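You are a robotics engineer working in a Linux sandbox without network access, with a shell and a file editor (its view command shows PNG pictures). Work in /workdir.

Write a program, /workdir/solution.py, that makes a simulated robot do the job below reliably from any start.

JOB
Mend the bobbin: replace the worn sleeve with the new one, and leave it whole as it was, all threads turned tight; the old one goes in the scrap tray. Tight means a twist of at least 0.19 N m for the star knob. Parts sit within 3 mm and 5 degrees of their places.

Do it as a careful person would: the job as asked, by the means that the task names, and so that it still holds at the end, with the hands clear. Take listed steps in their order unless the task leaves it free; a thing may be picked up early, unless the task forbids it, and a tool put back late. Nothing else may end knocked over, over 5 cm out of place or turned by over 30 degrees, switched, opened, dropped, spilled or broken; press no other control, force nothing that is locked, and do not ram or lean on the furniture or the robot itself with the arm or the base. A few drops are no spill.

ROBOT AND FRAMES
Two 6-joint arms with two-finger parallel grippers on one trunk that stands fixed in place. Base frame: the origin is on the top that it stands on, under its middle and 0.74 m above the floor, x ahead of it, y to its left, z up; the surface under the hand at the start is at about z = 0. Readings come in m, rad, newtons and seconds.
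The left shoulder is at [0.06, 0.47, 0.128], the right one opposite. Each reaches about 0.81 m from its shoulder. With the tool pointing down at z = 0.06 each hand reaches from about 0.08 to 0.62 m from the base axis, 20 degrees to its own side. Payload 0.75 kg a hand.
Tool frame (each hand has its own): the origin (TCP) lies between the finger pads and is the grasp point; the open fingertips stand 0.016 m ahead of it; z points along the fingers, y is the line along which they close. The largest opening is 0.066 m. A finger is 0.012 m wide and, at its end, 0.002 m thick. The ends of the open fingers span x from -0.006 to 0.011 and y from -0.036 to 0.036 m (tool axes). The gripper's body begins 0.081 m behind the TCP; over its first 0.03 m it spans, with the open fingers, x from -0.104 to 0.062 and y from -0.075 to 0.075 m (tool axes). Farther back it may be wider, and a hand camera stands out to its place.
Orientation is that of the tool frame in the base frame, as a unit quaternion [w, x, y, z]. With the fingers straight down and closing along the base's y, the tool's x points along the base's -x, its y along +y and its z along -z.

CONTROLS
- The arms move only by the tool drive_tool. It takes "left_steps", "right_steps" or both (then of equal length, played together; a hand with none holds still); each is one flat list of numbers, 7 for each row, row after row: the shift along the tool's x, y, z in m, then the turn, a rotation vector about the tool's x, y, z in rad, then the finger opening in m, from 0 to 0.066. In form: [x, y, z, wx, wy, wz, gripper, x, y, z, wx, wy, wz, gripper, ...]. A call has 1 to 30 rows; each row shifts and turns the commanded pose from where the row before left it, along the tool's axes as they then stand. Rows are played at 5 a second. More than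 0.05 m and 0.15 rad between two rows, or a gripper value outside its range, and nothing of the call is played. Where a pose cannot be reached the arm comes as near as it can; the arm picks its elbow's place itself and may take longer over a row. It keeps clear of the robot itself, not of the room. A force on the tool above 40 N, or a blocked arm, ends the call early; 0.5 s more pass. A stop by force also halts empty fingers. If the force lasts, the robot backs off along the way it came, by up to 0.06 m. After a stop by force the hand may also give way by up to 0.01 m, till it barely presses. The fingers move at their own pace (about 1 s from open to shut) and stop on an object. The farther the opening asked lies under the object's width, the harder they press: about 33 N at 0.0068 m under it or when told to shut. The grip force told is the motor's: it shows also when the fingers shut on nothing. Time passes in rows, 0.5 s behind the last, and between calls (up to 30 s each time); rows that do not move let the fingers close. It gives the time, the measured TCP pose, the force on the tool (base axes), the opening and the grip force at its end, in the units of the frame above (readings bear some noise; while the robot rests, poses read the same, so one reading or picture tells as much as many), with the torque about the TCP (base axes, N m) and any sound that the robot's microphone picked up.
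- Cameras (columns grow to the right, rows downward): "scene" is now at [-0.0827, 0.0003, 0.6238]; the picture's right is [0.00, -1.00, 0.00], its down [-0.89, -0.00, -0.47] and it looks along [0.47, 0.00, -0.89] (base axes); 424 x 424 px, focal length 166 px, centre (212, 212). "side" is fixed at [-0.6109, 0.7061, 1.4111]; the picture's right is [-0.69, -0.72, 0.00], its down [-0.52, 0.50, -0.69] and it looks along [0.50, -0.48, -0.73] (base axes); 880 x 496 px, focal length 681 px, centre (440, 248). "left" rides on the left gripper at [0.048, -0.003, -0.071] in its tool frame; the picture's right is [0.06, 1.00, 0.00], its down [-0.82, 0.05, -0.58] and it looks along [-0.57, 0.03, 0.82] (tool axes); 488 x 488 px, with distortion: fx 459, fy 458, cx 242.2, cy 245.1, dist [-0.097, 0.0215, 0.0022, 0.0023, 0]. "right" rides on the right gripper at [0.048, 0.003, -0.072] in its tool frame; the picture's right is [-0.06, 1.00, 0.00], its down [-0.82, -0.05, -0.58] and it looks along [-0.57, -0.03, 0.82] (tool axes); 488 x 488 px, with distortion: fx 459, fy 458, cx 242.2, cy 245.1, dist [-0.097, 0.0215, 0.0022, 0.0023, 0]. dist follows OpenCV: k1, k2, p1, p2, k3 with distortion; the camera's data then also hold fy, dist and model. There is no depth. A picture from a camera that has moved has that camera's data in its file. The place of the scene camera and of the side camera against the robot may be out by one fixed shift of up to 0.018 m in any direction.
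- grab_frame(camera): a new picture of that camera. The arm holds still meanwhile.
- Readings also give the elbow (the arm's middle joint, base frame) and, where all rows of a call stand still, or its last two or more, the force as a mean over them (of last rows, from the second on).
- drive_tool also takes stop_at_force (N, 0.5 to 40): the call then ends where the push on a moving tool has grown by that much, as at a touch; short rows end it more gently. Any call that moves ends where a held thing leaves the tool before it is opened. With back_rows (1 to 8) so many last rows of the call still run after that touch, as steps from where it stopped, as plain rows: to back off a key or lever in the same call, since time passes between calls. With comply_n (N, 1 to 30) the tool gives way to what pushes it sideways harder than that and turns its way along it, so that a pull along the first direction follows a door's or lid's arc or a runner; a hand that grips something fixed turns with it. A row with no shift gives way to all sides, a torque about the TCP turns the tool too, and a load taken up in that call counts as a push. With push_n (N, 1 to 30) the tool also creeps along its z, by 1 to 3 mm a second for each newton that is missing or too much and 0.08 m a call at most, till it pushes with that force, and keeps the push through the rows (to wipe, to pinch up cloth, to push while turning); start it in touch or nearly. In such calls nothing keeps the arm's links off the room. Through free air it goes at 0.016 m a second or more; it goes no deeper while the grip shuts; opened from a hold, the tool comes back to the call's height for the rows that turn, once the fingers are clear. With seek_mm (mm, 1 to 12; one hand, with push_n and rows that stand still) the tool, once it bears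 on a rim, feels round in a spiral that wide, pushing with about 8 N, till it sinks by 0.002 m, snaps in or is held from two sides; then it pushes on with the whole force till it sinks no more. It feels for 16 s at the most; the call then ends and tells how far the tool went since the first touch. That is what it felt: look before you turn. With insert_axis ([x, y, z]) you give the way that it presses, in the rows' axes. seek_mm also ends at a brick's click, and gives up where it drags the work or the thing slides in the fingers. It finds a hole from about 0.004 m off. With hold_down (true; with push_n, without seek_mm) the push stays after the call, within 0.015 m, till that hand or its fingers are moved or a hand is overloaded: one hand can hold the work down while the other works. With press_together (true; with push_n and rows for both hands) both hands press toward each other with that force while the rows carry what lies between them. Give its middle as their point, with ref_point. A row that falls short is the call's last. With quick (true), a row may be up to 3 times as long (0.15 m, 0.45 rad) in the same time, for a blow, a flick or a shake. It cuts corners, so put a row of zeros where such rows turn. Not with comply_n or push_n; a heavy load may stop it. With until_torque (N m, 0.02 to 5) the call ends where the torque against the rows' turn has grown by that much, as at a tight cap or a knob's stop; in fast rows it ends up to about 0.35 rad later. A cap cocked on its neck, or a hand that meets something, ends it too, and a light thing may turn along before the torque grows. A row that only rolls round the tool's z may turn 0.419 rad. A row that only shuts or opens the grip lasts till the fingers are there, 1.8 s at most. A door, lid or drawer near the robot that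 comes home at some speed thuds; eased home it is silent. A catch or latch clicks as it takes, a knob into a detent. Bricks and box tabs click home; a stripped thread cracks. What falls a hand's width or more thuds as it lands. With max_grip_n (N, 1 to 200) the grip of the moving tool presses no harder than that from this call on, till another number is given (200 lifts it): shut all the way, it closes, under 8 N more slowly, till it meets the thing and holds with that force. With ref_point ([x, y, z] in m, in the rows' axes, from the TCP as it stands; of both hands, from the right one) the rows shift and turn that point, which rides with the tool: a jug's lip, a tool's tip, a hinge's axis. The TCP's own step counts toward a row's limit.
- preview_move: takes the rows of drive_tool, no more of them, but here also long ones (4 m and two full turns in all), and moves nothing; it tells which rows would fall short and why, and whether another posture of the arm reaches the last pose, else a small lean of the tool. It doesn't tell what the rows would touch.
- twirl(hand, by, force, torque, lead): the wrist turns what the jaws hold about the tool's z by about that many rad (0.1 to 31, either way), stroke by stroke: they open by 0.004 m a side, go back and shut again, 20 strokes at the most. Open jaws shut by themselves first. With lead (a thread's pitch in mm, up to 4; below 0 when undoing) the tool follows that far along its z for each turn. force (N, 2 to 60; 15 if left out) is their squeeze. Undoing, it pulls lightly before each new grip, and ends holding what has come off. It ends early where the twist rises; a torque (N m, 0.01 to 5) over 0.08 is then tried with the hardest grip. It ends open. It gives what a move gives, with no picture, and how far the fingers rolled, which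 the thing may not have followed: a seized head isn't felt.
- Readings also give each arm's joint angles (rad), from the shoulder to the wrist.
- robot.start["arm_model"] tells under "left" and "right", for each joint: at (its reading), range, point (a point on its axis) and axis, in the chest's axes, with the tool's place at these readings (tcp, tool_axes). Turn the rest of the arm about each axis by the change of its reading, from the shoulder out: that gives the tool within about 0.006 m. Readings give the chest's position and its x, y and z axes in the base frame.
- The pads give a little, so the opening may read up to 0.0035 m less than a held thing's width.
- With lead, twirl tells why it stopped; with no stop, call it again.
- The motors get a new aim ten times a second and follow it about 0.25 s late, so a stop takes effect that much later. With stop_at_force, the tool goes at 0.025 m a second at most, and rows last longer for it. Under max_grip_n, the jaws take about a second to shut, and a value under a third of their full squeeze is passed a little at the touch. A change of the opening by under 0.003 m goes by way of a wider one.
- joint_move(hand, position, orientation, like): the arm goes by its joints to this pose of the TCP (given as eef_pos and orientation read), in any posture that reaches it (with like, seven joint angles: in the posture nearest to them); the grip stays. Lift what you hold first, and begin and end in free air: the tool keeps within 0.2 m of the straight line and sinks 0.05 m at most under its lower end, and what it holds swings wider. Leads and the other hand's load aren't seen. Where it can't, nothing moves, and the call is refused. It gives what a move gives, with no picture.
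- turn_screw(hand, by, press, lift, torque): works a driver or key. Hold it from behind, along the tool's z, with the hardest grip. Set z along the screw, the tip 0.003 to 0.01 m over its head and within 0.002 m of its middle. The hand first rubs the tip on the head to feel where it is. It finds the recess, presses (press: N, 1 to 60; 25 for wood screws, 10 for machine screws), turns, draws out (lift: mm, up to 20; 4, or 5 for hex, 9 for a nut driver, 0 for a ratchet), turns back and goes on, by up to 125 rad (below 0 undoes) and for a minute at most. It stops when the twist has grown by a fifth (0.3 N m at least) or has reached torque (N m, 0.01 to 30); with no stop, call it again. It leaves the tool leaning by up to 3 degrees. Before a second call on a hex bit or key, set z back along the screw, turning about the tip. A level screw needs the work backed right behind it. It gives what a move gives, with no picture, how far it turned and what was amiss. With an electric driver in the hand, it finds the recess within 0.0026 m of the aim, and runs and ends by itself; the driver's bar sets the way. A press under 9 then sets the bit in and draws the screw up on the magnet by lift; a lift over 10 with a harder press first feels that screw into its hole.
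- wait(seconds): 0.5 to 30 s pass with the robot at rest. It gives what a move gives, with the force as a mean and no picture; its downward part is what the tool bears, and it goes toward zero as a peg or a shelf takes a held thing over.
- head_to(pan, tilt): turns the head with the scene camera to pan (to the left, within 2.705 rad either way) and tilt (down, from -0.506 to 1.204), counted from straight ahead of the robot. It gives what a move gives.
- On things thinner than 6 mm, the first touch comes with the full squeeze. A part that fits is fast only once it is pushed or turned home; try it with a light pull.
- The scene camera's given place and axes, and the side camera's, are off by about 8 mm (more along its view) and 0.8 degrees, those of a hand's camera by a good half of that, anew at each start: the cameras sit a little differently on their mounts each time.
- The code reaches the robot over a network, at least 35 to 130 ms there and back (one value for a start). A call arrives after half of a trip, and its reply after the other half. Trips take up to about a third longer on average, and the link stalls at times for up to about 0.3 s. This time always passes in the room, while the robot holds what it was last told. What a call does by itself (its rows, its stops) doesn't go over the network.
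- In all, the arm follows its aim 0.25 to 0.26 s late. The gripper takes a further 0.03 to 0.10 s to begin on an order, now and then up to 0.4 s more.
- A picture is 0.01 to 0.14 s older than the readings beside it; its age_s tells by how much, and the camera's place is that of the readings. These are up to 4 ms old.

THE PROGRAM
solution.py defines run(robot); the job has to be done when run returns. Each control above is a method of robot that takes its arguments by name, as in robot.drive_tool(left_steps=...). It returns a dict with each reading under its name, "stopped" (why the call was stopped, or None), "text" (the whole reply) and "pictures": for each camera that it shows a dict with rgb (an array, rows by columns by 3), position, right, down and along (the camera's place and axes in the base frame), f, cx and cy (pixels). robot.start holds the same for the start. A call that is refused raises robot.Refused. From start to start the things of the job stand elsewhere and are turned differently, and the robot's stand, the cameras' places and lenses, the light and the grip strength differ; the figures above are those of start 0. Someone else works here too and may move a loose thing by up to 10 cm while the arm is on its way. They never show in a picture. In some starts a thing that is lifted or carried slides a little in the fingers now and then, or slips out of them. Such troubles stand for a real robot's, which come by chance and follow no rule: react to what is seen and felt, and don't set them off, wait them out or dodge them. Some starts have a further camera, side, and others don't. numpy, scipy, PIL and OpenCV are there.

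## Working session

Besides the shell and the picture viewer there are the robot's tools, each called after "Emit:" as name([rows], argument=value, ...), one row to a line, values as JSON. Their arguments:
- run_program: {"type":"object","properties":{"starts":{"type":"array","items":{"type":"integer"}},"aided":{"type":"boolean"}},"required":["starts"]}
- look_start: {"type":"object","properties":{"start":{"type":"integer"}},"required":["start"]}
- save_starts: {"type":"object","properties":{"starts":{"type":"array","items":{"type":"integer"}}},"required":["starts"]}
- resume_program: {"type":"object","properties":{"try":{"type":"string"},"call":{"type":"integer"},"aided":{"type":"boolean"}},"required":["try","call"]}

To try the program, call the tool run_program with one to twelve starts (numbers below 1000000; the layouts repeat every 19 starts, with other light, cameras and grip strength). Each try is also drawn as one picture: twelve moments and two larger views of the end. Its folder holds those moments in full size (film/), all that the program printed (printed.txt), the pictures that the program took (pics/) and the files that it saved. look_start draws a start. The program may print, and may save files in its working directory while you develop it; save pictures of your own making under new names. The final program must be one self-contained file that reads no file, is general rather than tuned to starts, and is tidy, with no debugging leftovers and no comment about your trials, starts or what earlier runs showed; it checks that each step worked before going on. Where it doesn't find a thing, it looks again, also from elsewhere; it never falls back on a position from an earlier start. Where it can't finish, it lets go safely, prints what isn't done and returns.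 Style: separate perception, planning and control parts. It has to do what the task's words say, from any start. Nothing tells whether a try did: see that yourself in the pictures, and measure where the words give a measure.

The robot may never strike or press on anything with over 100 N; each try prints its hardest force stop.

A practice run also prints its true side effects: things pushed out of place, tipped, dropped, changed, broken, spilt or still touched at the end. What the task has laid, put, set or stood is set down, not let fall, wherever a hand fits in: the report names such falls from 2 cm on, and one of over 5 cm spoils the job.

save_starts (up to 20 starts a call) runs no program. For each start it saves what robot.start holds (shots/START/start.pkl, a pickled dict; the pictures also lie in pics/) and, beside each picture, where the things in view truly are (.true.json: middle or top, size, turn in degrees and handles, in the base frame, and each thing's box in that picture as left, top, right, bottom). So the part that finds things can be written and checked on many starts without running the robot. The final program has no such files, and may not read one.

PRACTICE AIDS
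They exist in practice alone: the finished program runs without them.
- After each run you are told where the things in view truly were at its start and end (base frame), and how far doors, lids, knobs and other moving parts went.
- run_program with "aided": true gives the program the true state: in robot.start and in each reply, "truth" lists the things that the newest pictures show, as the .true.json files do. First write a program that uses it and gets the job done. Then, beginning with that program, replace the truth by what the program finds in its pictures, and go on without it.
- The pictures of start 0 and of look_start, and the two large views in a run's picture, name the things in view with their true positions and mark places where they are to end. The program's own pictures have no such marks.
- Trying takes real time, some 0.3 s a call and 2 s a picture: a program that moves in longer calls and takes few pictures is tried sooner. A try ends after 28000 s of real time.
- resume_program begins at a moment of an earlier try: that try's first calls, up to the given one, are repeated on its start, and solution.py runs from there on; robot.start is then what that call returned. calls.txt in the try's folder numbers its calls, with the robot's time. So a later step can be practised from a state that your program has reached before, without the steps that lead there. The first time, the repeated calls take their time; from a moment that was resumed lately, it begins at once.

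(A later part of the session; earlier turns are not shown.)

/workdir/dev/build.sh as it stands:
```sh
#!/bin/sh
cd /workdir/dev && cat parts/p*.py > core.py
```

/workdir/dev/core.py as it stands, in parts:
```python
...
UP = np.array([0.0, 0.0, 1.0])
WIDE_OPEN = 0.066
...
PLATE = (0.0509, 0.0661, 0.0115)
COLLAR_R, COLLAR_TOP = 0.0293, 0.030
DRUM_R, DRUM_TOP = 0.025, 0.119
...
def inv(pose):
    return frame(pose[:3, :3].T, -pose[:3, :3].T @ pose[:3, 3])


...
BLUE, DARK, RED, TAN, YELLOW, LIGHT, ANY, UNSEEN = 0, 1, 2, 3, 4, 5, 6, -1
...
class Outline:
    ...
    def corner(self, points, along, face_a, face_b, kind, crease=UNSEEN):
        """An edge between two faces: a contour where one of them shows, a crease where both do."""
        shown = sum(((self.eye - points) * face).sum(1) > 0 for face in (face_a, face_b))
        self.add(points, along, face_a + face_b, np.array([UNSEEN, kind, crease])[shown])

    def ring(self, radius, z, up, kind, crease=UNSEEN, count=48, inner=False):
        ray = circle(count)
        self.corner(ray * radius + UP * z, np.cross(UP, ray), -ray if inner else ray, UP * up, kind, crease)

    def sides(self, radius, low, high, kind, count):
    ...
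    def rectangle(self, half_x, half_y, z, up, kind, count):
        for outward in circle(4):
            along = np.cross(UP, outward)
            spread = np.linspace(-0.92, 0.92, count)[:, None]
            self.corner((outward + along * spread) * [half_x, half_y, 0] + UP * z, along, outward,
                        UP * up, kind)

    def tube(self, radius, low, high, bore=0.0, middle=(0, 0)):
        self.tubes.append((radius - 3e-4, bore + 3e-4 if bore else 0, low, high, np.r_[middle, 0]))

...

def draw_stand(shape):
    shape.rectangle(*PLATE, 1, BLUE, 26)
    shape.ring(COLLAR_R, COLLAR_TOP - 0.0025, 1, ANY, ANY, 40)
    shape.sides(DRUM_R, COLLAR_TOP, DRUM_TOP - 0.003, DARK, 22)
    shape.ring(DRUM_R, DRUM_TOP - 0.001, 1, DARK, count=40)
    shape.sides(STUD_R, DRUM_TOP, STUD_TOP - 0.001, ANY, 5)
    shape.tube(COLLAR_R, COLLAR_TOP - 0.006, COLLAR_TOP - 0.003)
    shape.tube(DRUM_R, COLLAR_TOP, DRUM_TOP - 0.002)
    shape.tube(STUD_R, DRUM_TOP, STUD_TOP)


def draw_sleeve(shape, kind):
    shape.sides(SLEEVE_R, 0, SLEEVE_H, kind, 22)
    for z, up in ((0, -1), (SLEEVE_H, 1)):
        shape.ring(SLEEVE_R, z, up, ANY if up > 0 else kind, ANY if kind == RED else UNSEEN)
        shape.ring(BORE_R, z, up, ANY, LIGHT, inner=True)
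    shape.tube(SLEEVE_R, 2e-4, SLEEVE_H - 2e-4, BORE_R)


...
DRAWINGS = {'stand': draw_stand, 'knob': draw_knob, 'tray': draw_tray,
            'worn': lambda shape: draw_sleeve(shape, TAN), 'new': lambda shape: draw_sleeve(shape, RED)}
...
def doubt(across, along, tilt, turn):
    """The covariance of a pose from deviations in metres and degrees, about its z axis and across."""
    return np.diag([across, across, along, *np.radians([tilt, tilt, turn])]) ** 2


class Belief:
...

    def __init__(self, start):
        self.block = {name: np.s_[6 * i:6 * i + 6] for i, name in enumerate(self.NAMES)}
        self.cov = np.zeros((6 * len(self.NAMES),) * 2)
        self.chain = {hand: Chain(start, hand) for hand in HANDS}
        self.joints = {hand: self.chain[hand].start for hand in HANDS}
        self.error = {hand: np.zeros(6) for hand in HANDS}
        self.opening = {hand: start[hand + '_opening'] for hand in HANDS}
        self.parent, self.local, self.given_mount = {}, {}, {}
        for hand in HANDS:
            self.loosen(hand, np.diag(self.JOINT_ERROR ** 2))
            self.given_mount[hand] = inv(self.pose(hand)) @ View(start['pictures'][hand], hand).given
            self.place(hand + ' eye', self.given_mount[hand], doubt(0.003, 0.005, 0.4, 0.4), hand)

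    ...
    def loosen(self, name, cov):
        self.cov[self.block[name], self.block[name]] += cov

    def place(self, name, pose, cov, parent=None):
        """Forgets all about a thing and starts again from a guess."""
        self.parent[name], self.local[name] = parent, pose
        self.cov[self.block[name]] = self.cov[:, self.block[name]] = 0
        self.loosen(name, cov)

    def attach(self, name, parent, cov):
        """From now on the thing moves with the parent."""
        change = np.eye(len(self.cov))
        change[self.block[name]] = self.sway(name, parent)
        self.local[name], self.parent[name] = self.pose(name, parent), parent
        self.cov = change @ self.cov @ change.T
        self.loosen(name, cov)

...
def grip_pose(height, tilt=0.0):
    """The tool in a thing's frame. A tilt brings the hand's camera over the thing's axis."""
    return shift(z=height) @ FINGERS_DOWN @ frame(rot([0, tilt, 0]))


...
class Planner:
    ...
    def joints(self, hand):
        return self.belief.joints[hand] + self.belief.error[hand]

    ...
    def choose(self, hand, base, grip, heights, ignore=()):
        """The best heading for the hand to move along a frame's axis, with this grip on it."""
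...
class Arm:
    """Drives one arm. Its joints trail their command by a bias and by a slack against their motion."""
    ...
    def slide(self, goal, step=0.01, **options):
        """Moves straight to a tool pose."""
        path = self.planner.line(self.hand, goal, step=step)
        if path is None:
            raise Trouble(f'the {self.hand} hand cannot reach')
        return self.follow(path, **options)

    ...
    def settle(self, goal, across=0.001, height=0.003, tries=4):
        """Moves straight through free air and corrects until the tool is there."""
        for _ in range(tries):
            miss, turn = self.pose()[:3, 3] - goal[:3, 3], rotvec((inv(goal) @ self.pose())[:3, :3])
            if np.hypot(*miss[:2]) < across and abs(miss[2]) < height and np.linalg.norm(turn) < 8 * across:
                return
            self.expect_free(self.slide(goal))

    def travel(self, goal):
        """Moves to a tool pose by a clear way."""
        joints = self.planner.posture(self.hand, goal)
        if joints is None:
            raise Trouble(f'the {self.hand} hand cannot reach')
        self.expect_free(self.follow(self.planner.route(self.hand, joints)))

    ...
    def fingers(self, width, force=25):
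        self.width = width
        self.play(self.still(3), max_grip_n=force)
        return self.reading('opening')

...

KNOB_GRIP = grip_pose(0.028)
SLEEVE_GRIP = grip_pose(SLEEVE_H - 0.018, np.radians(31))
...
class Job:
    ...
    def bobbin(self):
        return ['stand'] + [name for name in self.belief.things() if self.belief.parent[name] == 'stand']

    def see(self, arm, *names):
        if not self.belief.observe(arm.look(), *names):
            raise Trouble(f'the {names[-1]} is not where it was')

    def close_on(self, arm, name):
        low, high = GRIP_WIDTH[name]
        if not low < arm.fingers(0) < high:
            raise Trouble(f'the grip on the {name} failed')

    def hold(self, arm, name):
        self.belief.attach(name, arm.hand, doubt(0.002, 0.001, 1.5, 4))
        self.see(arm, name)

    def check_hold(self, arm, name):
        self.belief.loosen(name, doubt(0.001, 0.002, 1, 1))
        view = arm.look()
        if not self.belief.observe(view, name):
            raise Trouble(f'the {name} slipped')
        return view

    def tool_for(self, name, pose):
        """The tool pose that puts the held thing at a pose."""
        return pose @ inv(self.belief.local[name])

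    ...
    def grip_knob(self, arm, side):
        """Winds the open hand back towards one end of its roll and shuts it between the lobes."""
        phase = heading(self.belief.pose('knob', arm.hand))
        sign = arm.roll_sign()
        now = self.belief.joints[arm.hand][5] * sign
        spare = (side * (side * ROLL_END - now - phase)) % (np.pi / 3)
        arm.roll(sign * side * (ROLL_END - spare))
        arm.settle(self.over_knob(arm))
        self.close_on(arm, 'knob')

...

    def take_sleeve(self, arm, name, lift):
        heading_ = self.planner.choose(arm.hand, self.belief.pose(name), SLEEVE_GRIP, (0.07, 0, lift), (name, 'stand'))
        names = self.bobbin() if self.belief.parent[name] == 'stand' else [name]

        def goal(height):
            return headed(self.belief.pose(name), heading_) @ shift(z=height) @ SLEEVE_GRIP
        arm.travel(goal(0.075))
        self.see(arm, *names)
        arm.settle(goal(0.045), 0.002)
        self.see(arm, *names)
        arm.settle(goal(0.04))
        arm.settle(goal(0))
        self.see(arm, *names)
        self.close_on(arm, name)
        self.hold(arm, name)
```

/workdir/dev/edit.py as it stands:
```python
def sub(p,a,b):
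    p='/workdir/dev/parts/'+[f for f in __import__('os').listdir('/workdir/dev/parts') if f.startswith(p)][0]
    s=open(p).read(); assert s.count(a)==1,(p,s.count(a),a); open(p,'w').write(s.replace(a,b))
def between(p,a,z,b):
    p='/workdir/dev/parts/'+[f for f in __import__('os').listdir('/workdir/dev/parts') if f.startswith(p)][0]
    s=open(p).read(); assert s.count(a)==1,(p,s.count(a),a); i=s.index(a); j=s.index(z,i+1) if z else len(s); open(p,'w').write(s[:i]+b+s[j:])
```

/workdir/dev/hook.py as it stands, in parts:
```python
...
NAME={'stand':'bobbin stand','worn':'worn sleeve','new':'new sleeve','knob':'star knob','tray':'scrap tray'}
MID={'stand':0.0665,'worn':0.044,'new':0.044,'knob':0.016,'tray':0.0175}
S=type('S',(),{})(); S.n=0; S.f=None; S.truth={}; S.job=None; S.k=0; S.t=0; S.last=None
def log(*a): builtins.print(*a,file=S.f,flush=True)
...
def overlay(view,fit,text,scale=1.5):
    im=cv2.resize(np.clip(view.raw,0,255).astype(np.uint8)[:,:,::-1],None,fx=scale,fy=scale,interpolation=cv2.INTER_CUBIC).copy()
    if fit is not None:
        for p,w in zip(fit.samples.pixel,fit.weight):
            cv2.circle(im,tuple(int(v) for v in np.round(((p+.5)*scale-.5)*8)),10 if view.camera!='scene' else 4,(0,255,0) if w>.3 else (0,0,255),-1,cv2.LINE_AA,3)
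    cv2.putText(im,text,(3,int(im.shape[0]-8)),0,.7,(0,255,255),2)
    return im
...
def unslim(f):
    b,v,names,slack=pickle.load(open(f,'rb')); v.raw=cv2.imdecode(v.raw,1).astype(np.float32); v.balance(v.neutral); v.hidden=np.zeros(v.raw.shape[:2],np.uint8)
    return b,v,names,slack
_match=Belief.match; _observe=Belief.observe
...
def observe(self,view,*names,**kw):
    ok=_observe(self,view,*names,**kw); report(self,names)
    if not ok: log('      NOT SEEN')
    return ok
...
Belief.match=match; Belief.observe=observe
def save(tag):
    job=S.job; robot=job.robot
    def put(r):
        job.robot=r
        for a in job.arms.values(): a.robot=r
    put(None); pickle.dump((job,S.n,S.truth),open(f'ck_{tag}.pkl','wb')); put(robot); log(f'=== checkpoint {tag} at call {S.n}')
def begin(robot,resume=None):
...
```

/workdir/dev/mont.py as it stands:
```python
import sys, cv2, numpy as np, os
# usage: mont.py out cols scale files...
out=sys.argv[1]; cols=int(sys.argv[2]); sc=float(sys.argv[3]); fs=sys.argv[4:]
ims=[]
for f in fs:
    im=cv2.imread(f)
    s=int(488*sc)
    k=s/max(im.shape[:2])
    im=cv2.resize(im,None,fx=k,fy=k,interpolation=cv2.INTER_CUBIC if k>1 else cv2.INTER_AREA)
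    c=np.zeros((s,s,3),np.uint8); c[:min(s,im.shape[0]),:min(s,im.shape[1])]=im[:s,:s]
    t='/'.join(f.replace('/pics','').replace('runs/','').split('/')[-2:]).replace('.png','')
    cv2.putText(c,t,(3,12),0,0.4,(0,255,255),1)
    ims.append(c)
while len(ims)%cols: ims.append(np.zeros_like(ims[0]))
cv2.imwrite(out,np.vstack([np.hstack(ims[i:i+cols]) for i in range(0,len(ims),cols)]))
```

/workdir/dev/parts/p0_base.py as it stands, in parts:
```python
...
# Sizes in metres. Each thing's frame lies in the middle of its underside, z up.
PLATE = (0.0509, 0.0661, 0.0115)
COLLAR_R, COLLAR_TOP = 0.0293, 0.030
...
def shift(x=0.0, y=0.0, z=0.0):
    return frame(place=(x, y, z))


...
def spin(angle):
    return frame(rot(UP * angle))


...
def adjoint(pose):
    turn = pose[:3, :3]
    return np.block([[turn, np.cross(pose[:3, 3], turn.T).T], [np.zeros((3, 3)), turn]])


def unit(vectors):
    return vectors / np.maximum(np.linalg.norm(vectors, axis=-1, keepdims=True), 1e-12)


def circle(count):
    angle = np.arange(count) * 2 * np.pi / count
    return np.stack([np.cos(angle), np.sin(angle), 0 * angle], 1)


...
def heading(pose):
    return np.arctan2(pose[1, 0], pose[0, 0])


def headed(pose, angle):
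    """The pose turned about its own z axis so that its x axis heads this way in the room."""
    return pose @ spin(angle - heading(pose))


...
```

View /workdir/start0/pics/000_side.png

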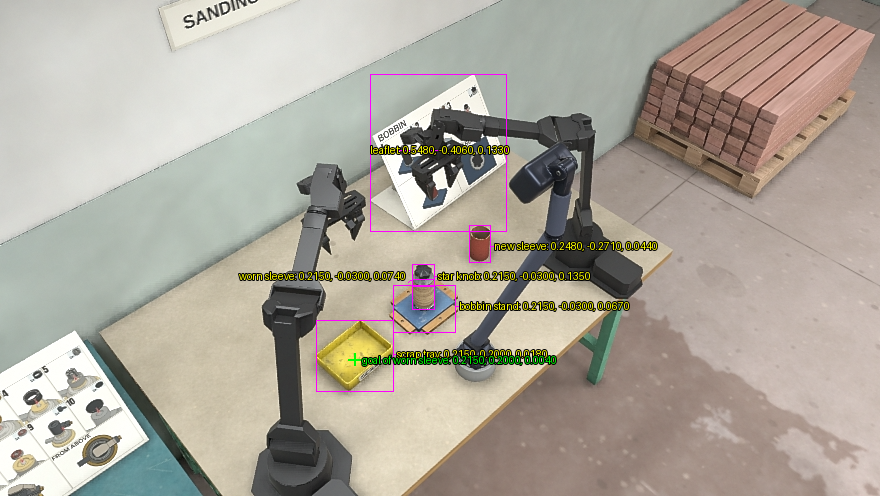

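```bash
cd /workdir; python3 dev/mont.py pics/m.png 3 1.3 runs/010_start0/fit/1{39,41,44,46,50}_*stand.jpg runs/010_start0/fit/132_037_worn.jpg
```

```text
(no output)
```

View /workdir/pics/m.png

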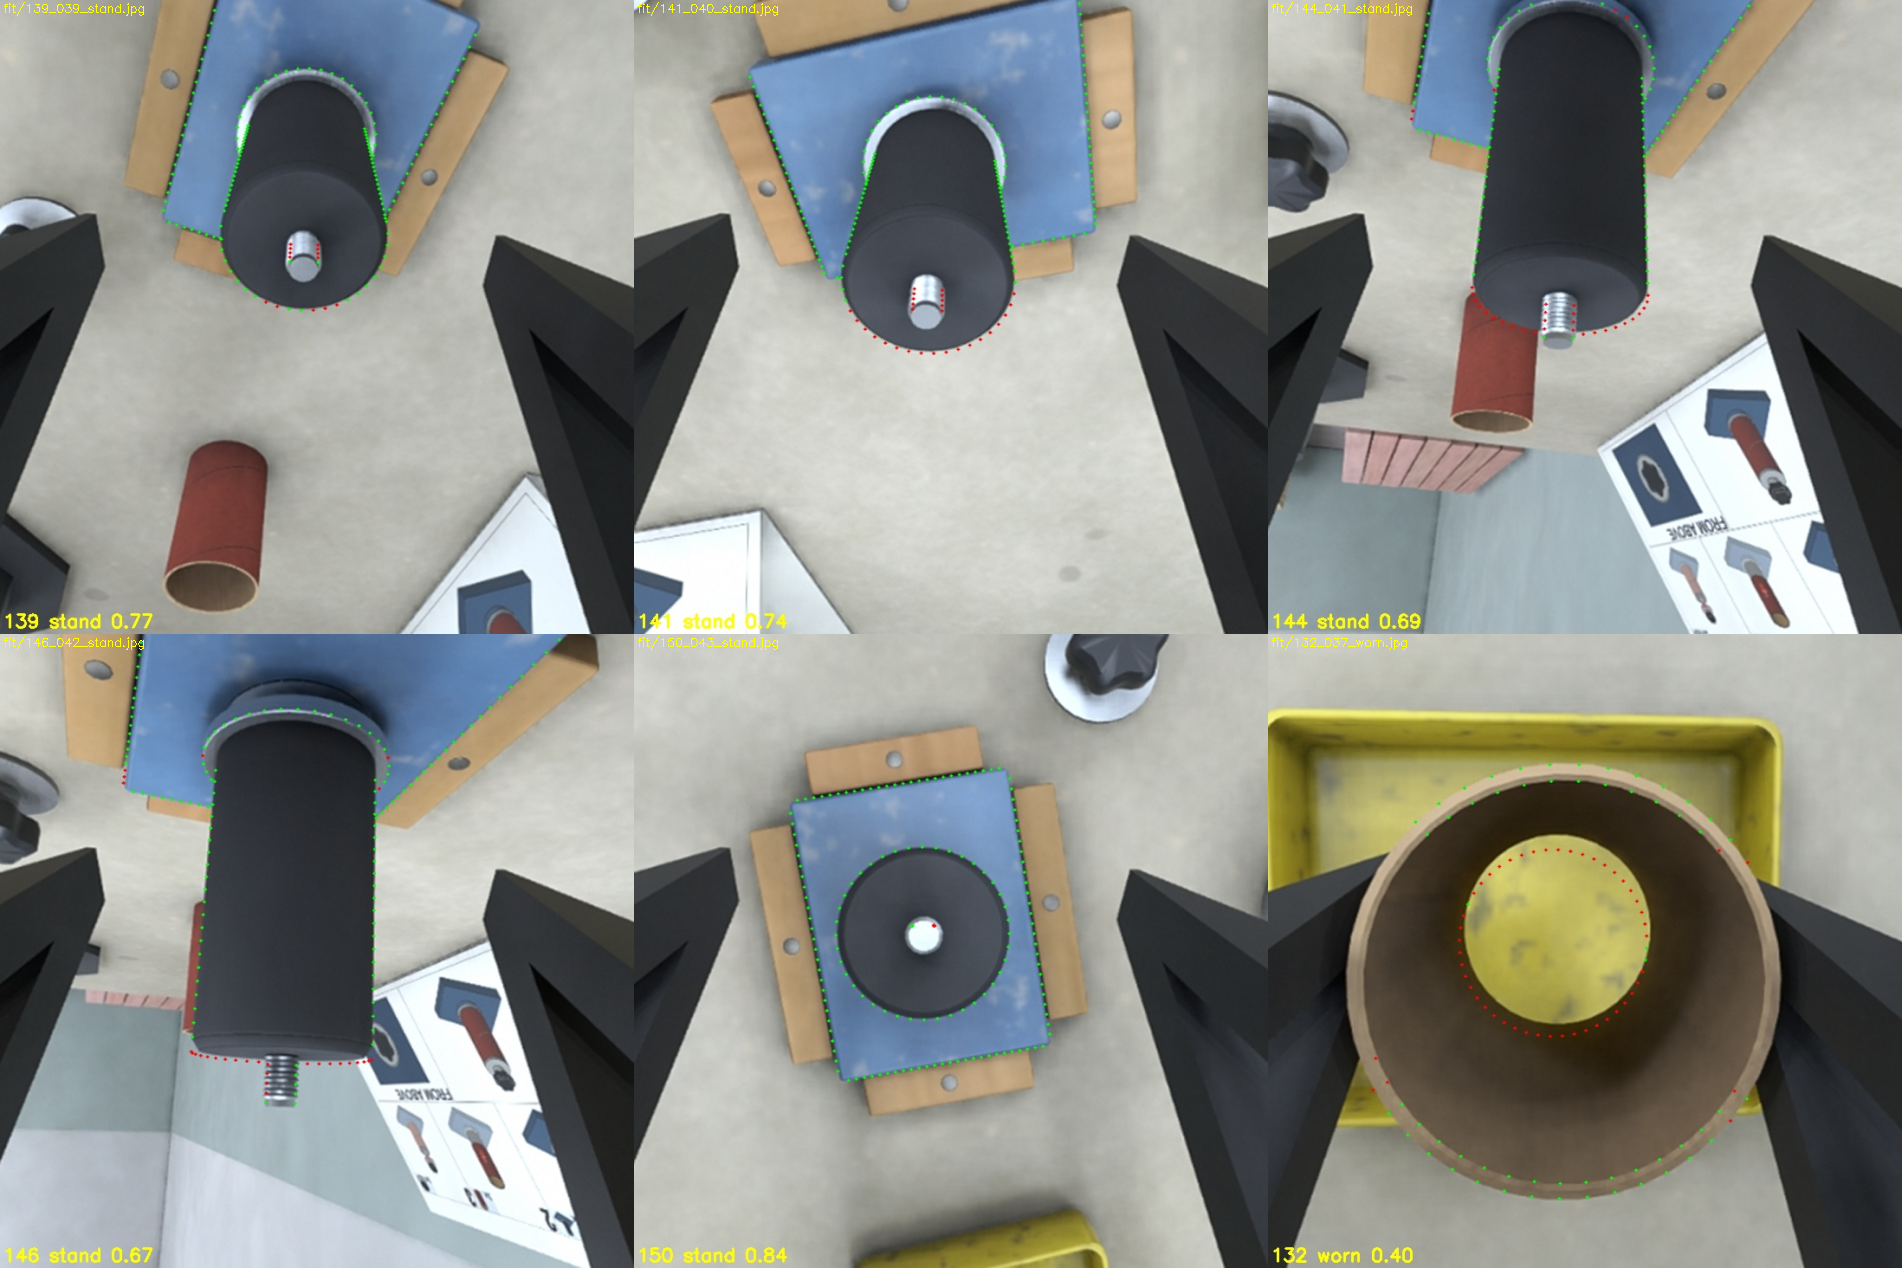

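```bash
cd /workdir; cat > dev/cal6.py <<'E'
import sys; sys.path.insert(0,'/workdir/dev')
from hook import *
import hook, glob
fs=[f for c in (139,141,144,146,150) for f in glob.glob(f'runs/010_start0/fit/{c}_*stand.pkl')]
D=[unslim(f) for f in fs]
P=dict(cr=0.0293,cz=0.030,cz2=0.025,dr=0.025,dz=0.116,tr=0.023,tz=0.119,sr=0.005,sz=0.131,pr=0.004,pz=0.133,px=0.0509,py=0.0661,ph=0.0115)
def mk(P):
    def draw(shape):
        shape.rectangle(P['px'],P['py'],P['ph'], 1, BLUE, 26)
        shape.ring(P['cr'], P['cz'], 1, ANY, ANY, 40)
        shape.sides(P['dr'], COLLAR_TOP, P['dz'], DARK, 22)
        ray=circle(40); bevel=unit(ray*(P['tz']-P['dz'])+UP*(P['dr']-P['tr']))
        shape.corner(ray*P['dr']+UP*P['dz'],np.cross(UP,ray),ray,bevel,DARK)
        shape.corner(ray*P['tr']+UP*P['tz'],np.cross(UP,ray),bevel,UP,DARK)
        shape.sides(P['sr'], DRUM_TOP, P['sz'], ANY, 6)
        shape.ring(P['pr'],P['pz'],1,ANY,ANY,20)
        shape.tube(P['cr'], COLLAR_TOP - 0.005, COLLAR_TOP-2e-4)
        shape.tube(P['dr'], COLLAR_TOP, P['dz'])
        shape.tube(P['tr'], P['dz'], P['tz'])
        shape.tube(P['pr'], DRUM_TOP, P['pz']-1e-4)
    return draw
def fitall(P):
    core.DRAWINGS['stand']=mk(P); out=[]
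    for b,v,names,slack in D:
        out.append(hook._match(b,v,names,doubt(0.001,0.001,0.4,0.4)))
    return out
def score(P): return sum(f.weight.sum() for f in fitall(P))
best=score(P); print(best)
for step in (5e-4,2.5e-4,1e-4):
  for it in range(2):
    for k in P:
        if k in('cz2',): continue
        for s in (1,-1):
            while True:
                Q=dict(P); Q[k]+=s*step; sc=score(Q)
                if sc>best+0.05: P,best=Q,sc
                else: break
    print(step,best,{k:round(v,4) for k,v in P.items()},flush=True)
F=fitall(P); print([round(f.support,2) for f in F])
cv2.imwrite('pics/m.png',np.hstack([overlay(d[1],f,'',1.5)[:,140:560] for d,f in zip(D,F)]))
E
export OMP_NUM_THREADS=1 OPENBLAS_NUM_THREADS=1; time python3 dev/cal6.py
```

```text
694.001818910228
0.0005 708.5501517090593 {'cr': 0.0293, 'cz': 0.029, 'cz2': 0.025, 'dr': 0.025, 'dz': 0.116, 'tr': 0.0225, 'tz': 0.119, 'sr': 0.005, 'sz': 0.131, 'pr': 0.004, 'pz': 0.133, 'px': 0.0509, 'py': 0.0661, 'ph': 0.012}
0.0005 708.5501517090593 {'cr': 0.0293, 'cz': 0.029, 'cz2': 0.025, 'dr': 0.025, 'dz': 0.116, 'tr': 0.0225, 'tz': 0.119, 'sr': 0.005, 'sz': 0.131, 'pr': 0.004, 'pz': 0.133, 'px': 0.0509, 'py': 0.0661, 'ph': 0.012}
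0.00025 721.6468924130781 {'cr': 0.029, 'cz': 0.0285, 'cz2': 0.025, 'dr': 0.025, 'dz': 0.116, 'tr': 0.0227, 'tz': 0.119, 'sr': 0.0047, 'sz': 0.1313, 'pr': 0.004, 'pz': 0.133, 'px': 0.0509, 'py': 0.0659, 'ph': 0.0125}
0.00025 736.3577757731603 {'cr': 0.029, 'cz': 0.0287, 'cz2': 0.025, 'dr': 0.025, 'dz': 0.116, 'tr': 0.0227, 'tz': 0.119, 'sr': 0.0047, 'sz': 0.1313, 'pr': 0.004, 'pz': 0.133, 'px': 0.0507, 'py': 0.0656, 'ph': 0.0135}
0.0001 744.8972769401091 {'cr': 0.029, 'cz': 0.0286, 'cz2': 0.025, 'dr': 0.0251, 'dz': 0.1159, 'tr': 0.0228, 'tz': 0.1189, 'sr': 0.0049, 'sz': 0.1313, 'pr': 0.004, 'pz': 0.1331, 'px': 0.0505, 'py': 0.0656, 'ph': 0.0135}
0.0001 745.0450289361615 {'cr': 0.029, 'cz': 0.0286, 'cz2': 0.025, 'dr': 0.0251, 'dz': 0.1159, 'tr': 0.0229, 'tz': 0.1189, 'sr': 0.0049, 'sz': 0.1313, 'pr': 0.004, 'pz': 0.1331, 'px': 0.0505, 'py': 0.0656, 'ph': 0.0135}
[np.float64(0.91), np.float64(0.93), np.float64(0.82), np.float64(0.81), np.float64(0.88)]
real	0m36.505s
user	0m35.685s
sys	0m0.071s
```

View /workdir/pics/m.png

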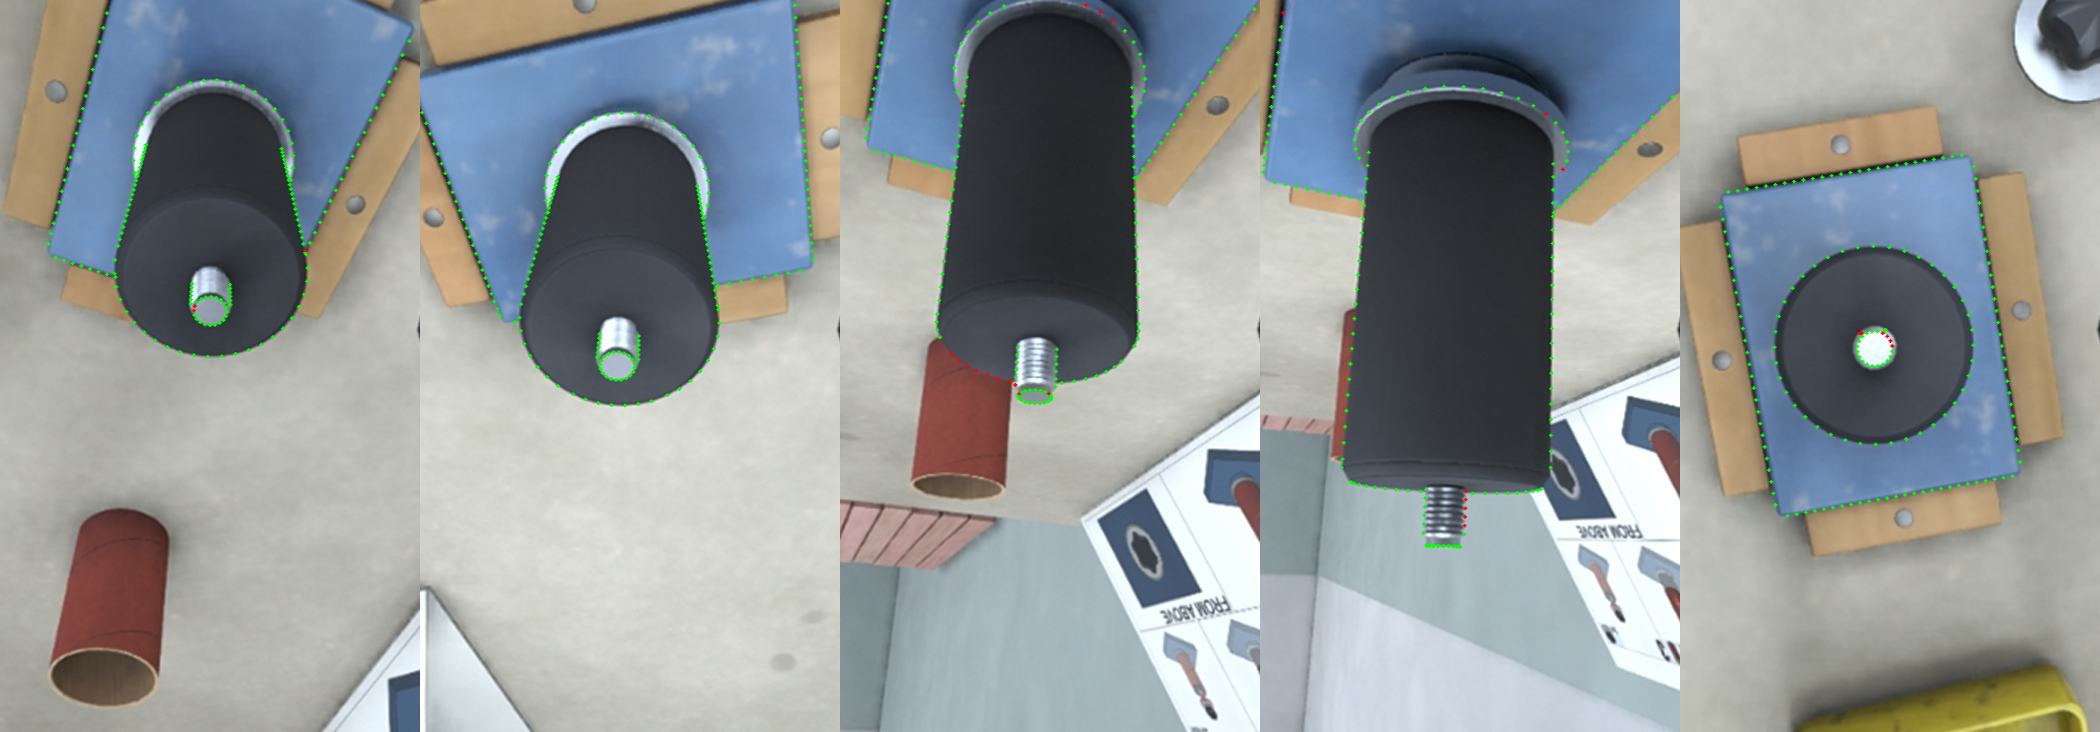

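```bash
cd /workdir; cat > dev/ex.py <<'E'
import sys; sys.path.insert(0,'/workdir/dev')
from edit import *
between('p0','PLATE = (','PITCH =','''PLATE = (0.0504, 0.0655, 0.014)
COLLAR_R, COLLAR_TOP = 0.029, 0.030
DRUM_R, CHAMFER_FOOT, CHAMFER_R, DRUM_TOP = 0.025, 0.116, 0.0228, 0.119
STUD_R, STUD_TIP_R, STUD_TOP = 0.0049, 0.004, 0.133
''')
between('p1','def draw_stand(shape):','def draw_sleeve','''def draw_stand(shape):
    shape.rectangle(*PLATE, 1, BLUE, 26)
    shape.ring(COLLAR_R, COLLAR_TOP - 0.0014, 1, ANY, ANY, 40)
    shape.sides(DRUM_R, COLLAR_TOP, CHAMFER_FOOT, DARK, 22)
    ray = circle(40)
    bevel = unit(ray * (DRUM_TOP - CHAMFER_FOOT) + UP * (DRUM_R - CHAMFER_R))
    shape.corner(ray * DRUM_R + UP * CHAMFER_FOOT, np.cross(UP, ray), ray, bevel, DARK)
    shape.corner(ray * CHAMFER_R + UP * DRUM_TOP, np.cross(UP, ray), bevel, UP, DARK)
    shape.sides(STUD_R, DRUM_TOP, STUD_TOP - 0.002, ANY, 6)
    shape.ring(STUD_TIP_R, STUD_TOP, 1, LIGHT, ANY, 32)
    shape.tube(COLLAR_R, COLLAR_TOP - 0.005, COLLAR_TOP - 0.002)
    shape.tube(DRUM_R, COLLAR_TOP, CHAMFER_FOOT)
    shape.tube(CHAMFER_R, CHAMFER_FOOT, DRUM_TOP)
    shape.tube(STUD_TIP_R, DRUM_TOP, STUD_TOP - 1e-4)


''')
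sub('p2','''
    def __init__(self, start):
        self.block''','''    GRIP_PLAY = np.diag([0.0015, 0.0004, 0.002, *np.radians([1, 3, 1])]) ** 2

    def __init__(self, start):
        self.block''')
sub('p2','''    def place(self, name, pose''','''    def loosen_grip(self, name, scale=1.0):
        """Allows for a held thing having slid between the pads or swung about them."""
        change = scale * adjoint(inv(self.local[name]))
        self.loosen(name, change @ self.GRIP_PLAY @ change.T)

    def place(self, name, pose''')
sub('p6',"KNOB_GRIP = grip_pose(0.028)","KNOB_GRIP = spin(np.pi / 6) @ grip_pose(0.028)")
sub('p6',"        self.belief.loosen(name, doubt(0.001, 0.002, 1, 1))\n","        self.belief.loosen_grip(name)\n")
sub('p6',"phase = heading(self.belief.pose('knob', arm.hand))","phase = heading(self.belief.pose('knob', arm.hand) @ KNOB_GRIP)")
between('p6','    def take_sleeve',None,'''    def take(self, arm, name, lift):
        grip = KNOB_GRIP if name == 'knob' else SLEEVE_GRIP
        angle = self.planner.choose(arm.hand, self.belief.pose(name), grip, (0.07, 0, lift), (name, 'stand'))
        names = self.bobbin() if self.belief.parent[name] == 'stand' else [name]

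        def goal(height):
            pose = self.belief.pose(name)
            turn = angle - heading(pose)
            turn = np.round(turn * 3 / np.pi) * np.pi / 3 if name == 'knob' else turn
            return pose @ spin(turn) @ shift(z=height) @ grip
        arm.travel(goal(0.075))
        self.see(arm, *names)
        arm.settle(goal(0.045), 0.002)
        self.see(arm, *names)
        arm.settle(goal(0.03))
        arm.settle(goal(0))
        self.see(arm, *names)
        self.close_on(arm, name)
        self.hold(arm, name)

    def on_axis(self, arm, name, height):
        """The tool pose that puts the held thing on the bobbin's axis at a height, turned as it is."""
        goal = self.belief.pose('stand') @ shift(z=height)
        return self.tool_for(name, goal @ spin(heading(inv(goal) @ self.belief.pose(name))))

    def height(self, name):
        return self.belief.pose(name, 'stand')[2, 3]

    def watch(self, arm, name):
        view = self.check_hold(arm, name)
        self.belief.loosen('stand', doubt(3e-4, 1e-5, 0.02, 0.3))
        self.belief.observe(view, *self.bobbin())

    def bring_over(self, arm, name, height, lowest):
        stand = self.belief.pose('stand')
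        angle = self.planner.choose(arm.hand, stand, inv(self.belief.local[name]), (height, lowest), ('stand', 'new'))
        arm.travel(self.tool_for(name, headed(stand, angle) @ shift(z=height)))
''')
E
python3 dev/ex.py; dev/build.sh
python3 - <<'E'
import re
s=open('/workdir/dev/hook.py').read()
s=s.replace("def save(tag):","""_play=Arm.play
def play(self,rows,**o):
    before=self.belief.joints[self.hand].copy(); r=_play(self,rows,**o); j=self.belief.joints[self.hand]
    log('      lead',((self.command-j)*1e3).round(1).tolist(),'moved',((j-before)*1e3).round(1).tolist(),'sense',self.sense.astype(int).tolist(),'bias',(self.bias*1e3).round().tolist())
    return r
Arm.play=play
def rel(job,name):
    T=job.belief.pose(name,'stand'); t=S.truth.get(NAME[name]); s=S.truth.get(NAME['stand'])
    log(f'      REL {name} bottom {(T[:3,3]*1e3).round(1)} tilt {np.degrees(T[:2,2]).round(1)}', f'| true mid {(np.array(t["centre"])-np.r_[s["centre"][:2],MID[name]])*1e3} tilt {t["tilt"]}' if t and s else '')
def save(tag):""")
open('/workdir/dev/hook.py','w').write(s)
E
cat > solution.py <<'E'
import sys; sys.path.insert(0,'/workdir/dev')
from hook import *
def run(robot):
    job=begin(robot,'/workdir/runs/010_start0/ck_bare.pkl'); b=job.belief; P=job.planner
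    arm=job.arms['right']
    job.take(arm,'new',0.05); save('newgripped')
    arm.slide(shift(z=0.03)@arm.pose(),pace=0.01)
    job.check_hold(arm,'new')
    job.bring_over(arm,'new',0.155,0.03); job.watch(arm,'new'); rel(job,'new'); save('newover')
    for h in (0.14,0.124):
        arm.settle(job.on_axis(arm,'new',h),0.001,0.002); job.watch(arm,'new'); rel(job,'new')
    arm.settle(job.on_axis(arm,'new',0.123),0.0007,0.002); rel(job,'new')
    for h in (0.108,0.085,0.06,0.04,0.026):
        arm.slide(job.on_axis(arm,'new',h),free=False,pace=0.004); job.watch(arm,'new'); rel(job,'new')
        if job.height('new')>h+0.012: break
    b.attach('new','stand',doubt(5e-4,0.002,0.5,1))
    arm.fingers(WIDE_OPEN)
    arm.slide(shift(z=0.06)@arm.pose()); job.see(arm,*job.bobbin()); rel(job,'new'); save('seated')
E
```

```text
(no output)
```

Emit:
resume_program(try="010_start0", call=153, aided=true)

```text
start 0: the program crashed; ended at 382 s after 30 calls; force stops 0; side effects: drum sleeve is still touched; drum sleeve does not stay where it was left; picture: runs/011_start0/film.png
truly, at the start (base frame, m): new sleeve middle [0.248, -0.271, 0.044], turned -35.0 degrees; star knob middle [0.215, -0.03, 0.135], turned -90.0 degrees; worn sleeve middle [0.215, -0.03, 0.074], turned -90.0 degrees; drum scrap top [0.215, 0.2, 0.004], turned -87.0 degrees; bobbin stand middle [0.215, -0.03, 0.067], turned -90.0 degrees; scrap tray middle [0.215, 0.2, 0.018], turned -87.0 degrees; leaflet middle [0.548, -0.406, 0.133], turned -87.0 degrees
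truly, at the end (base frame, m): new sleeve middle [0.209, -0.024, 0.153], turned -101.0 degrees; star knob middle [0.111, -0.138, 0.016], turned 74.0 degrees; worn sleeve middle [0.215, 0.206, 0.048], turned -120.0 degrees; drum scrap top [0.215, 0.2, 0.004], turned -87.0 degrees; bobbin stand middle [0.214, -0.029, 0.067], turned -90.0 degrees; scrap tray middle [0.215, 0.2, 0.018], turned -87.0 degrees
Traceback (most recent call last):
  File "solution.py", line 14, in run
    arm.slide(job.on_axis(arm,'new',h),free=False,pace=0.004); job.watch(arm,'new'); rel(job,'new')
                                                               ~~~~~~~~~^^^^^^^^^^^
  File "/workdir/dev/core.py", line 1178, in watch
    view = self.check_hold(arm, name)
  File "/workdir/dev/core.py", line 1079, in check_hold
    raise Trouble(f'the {name} slipped')
core.Trouble: the new slipped
```

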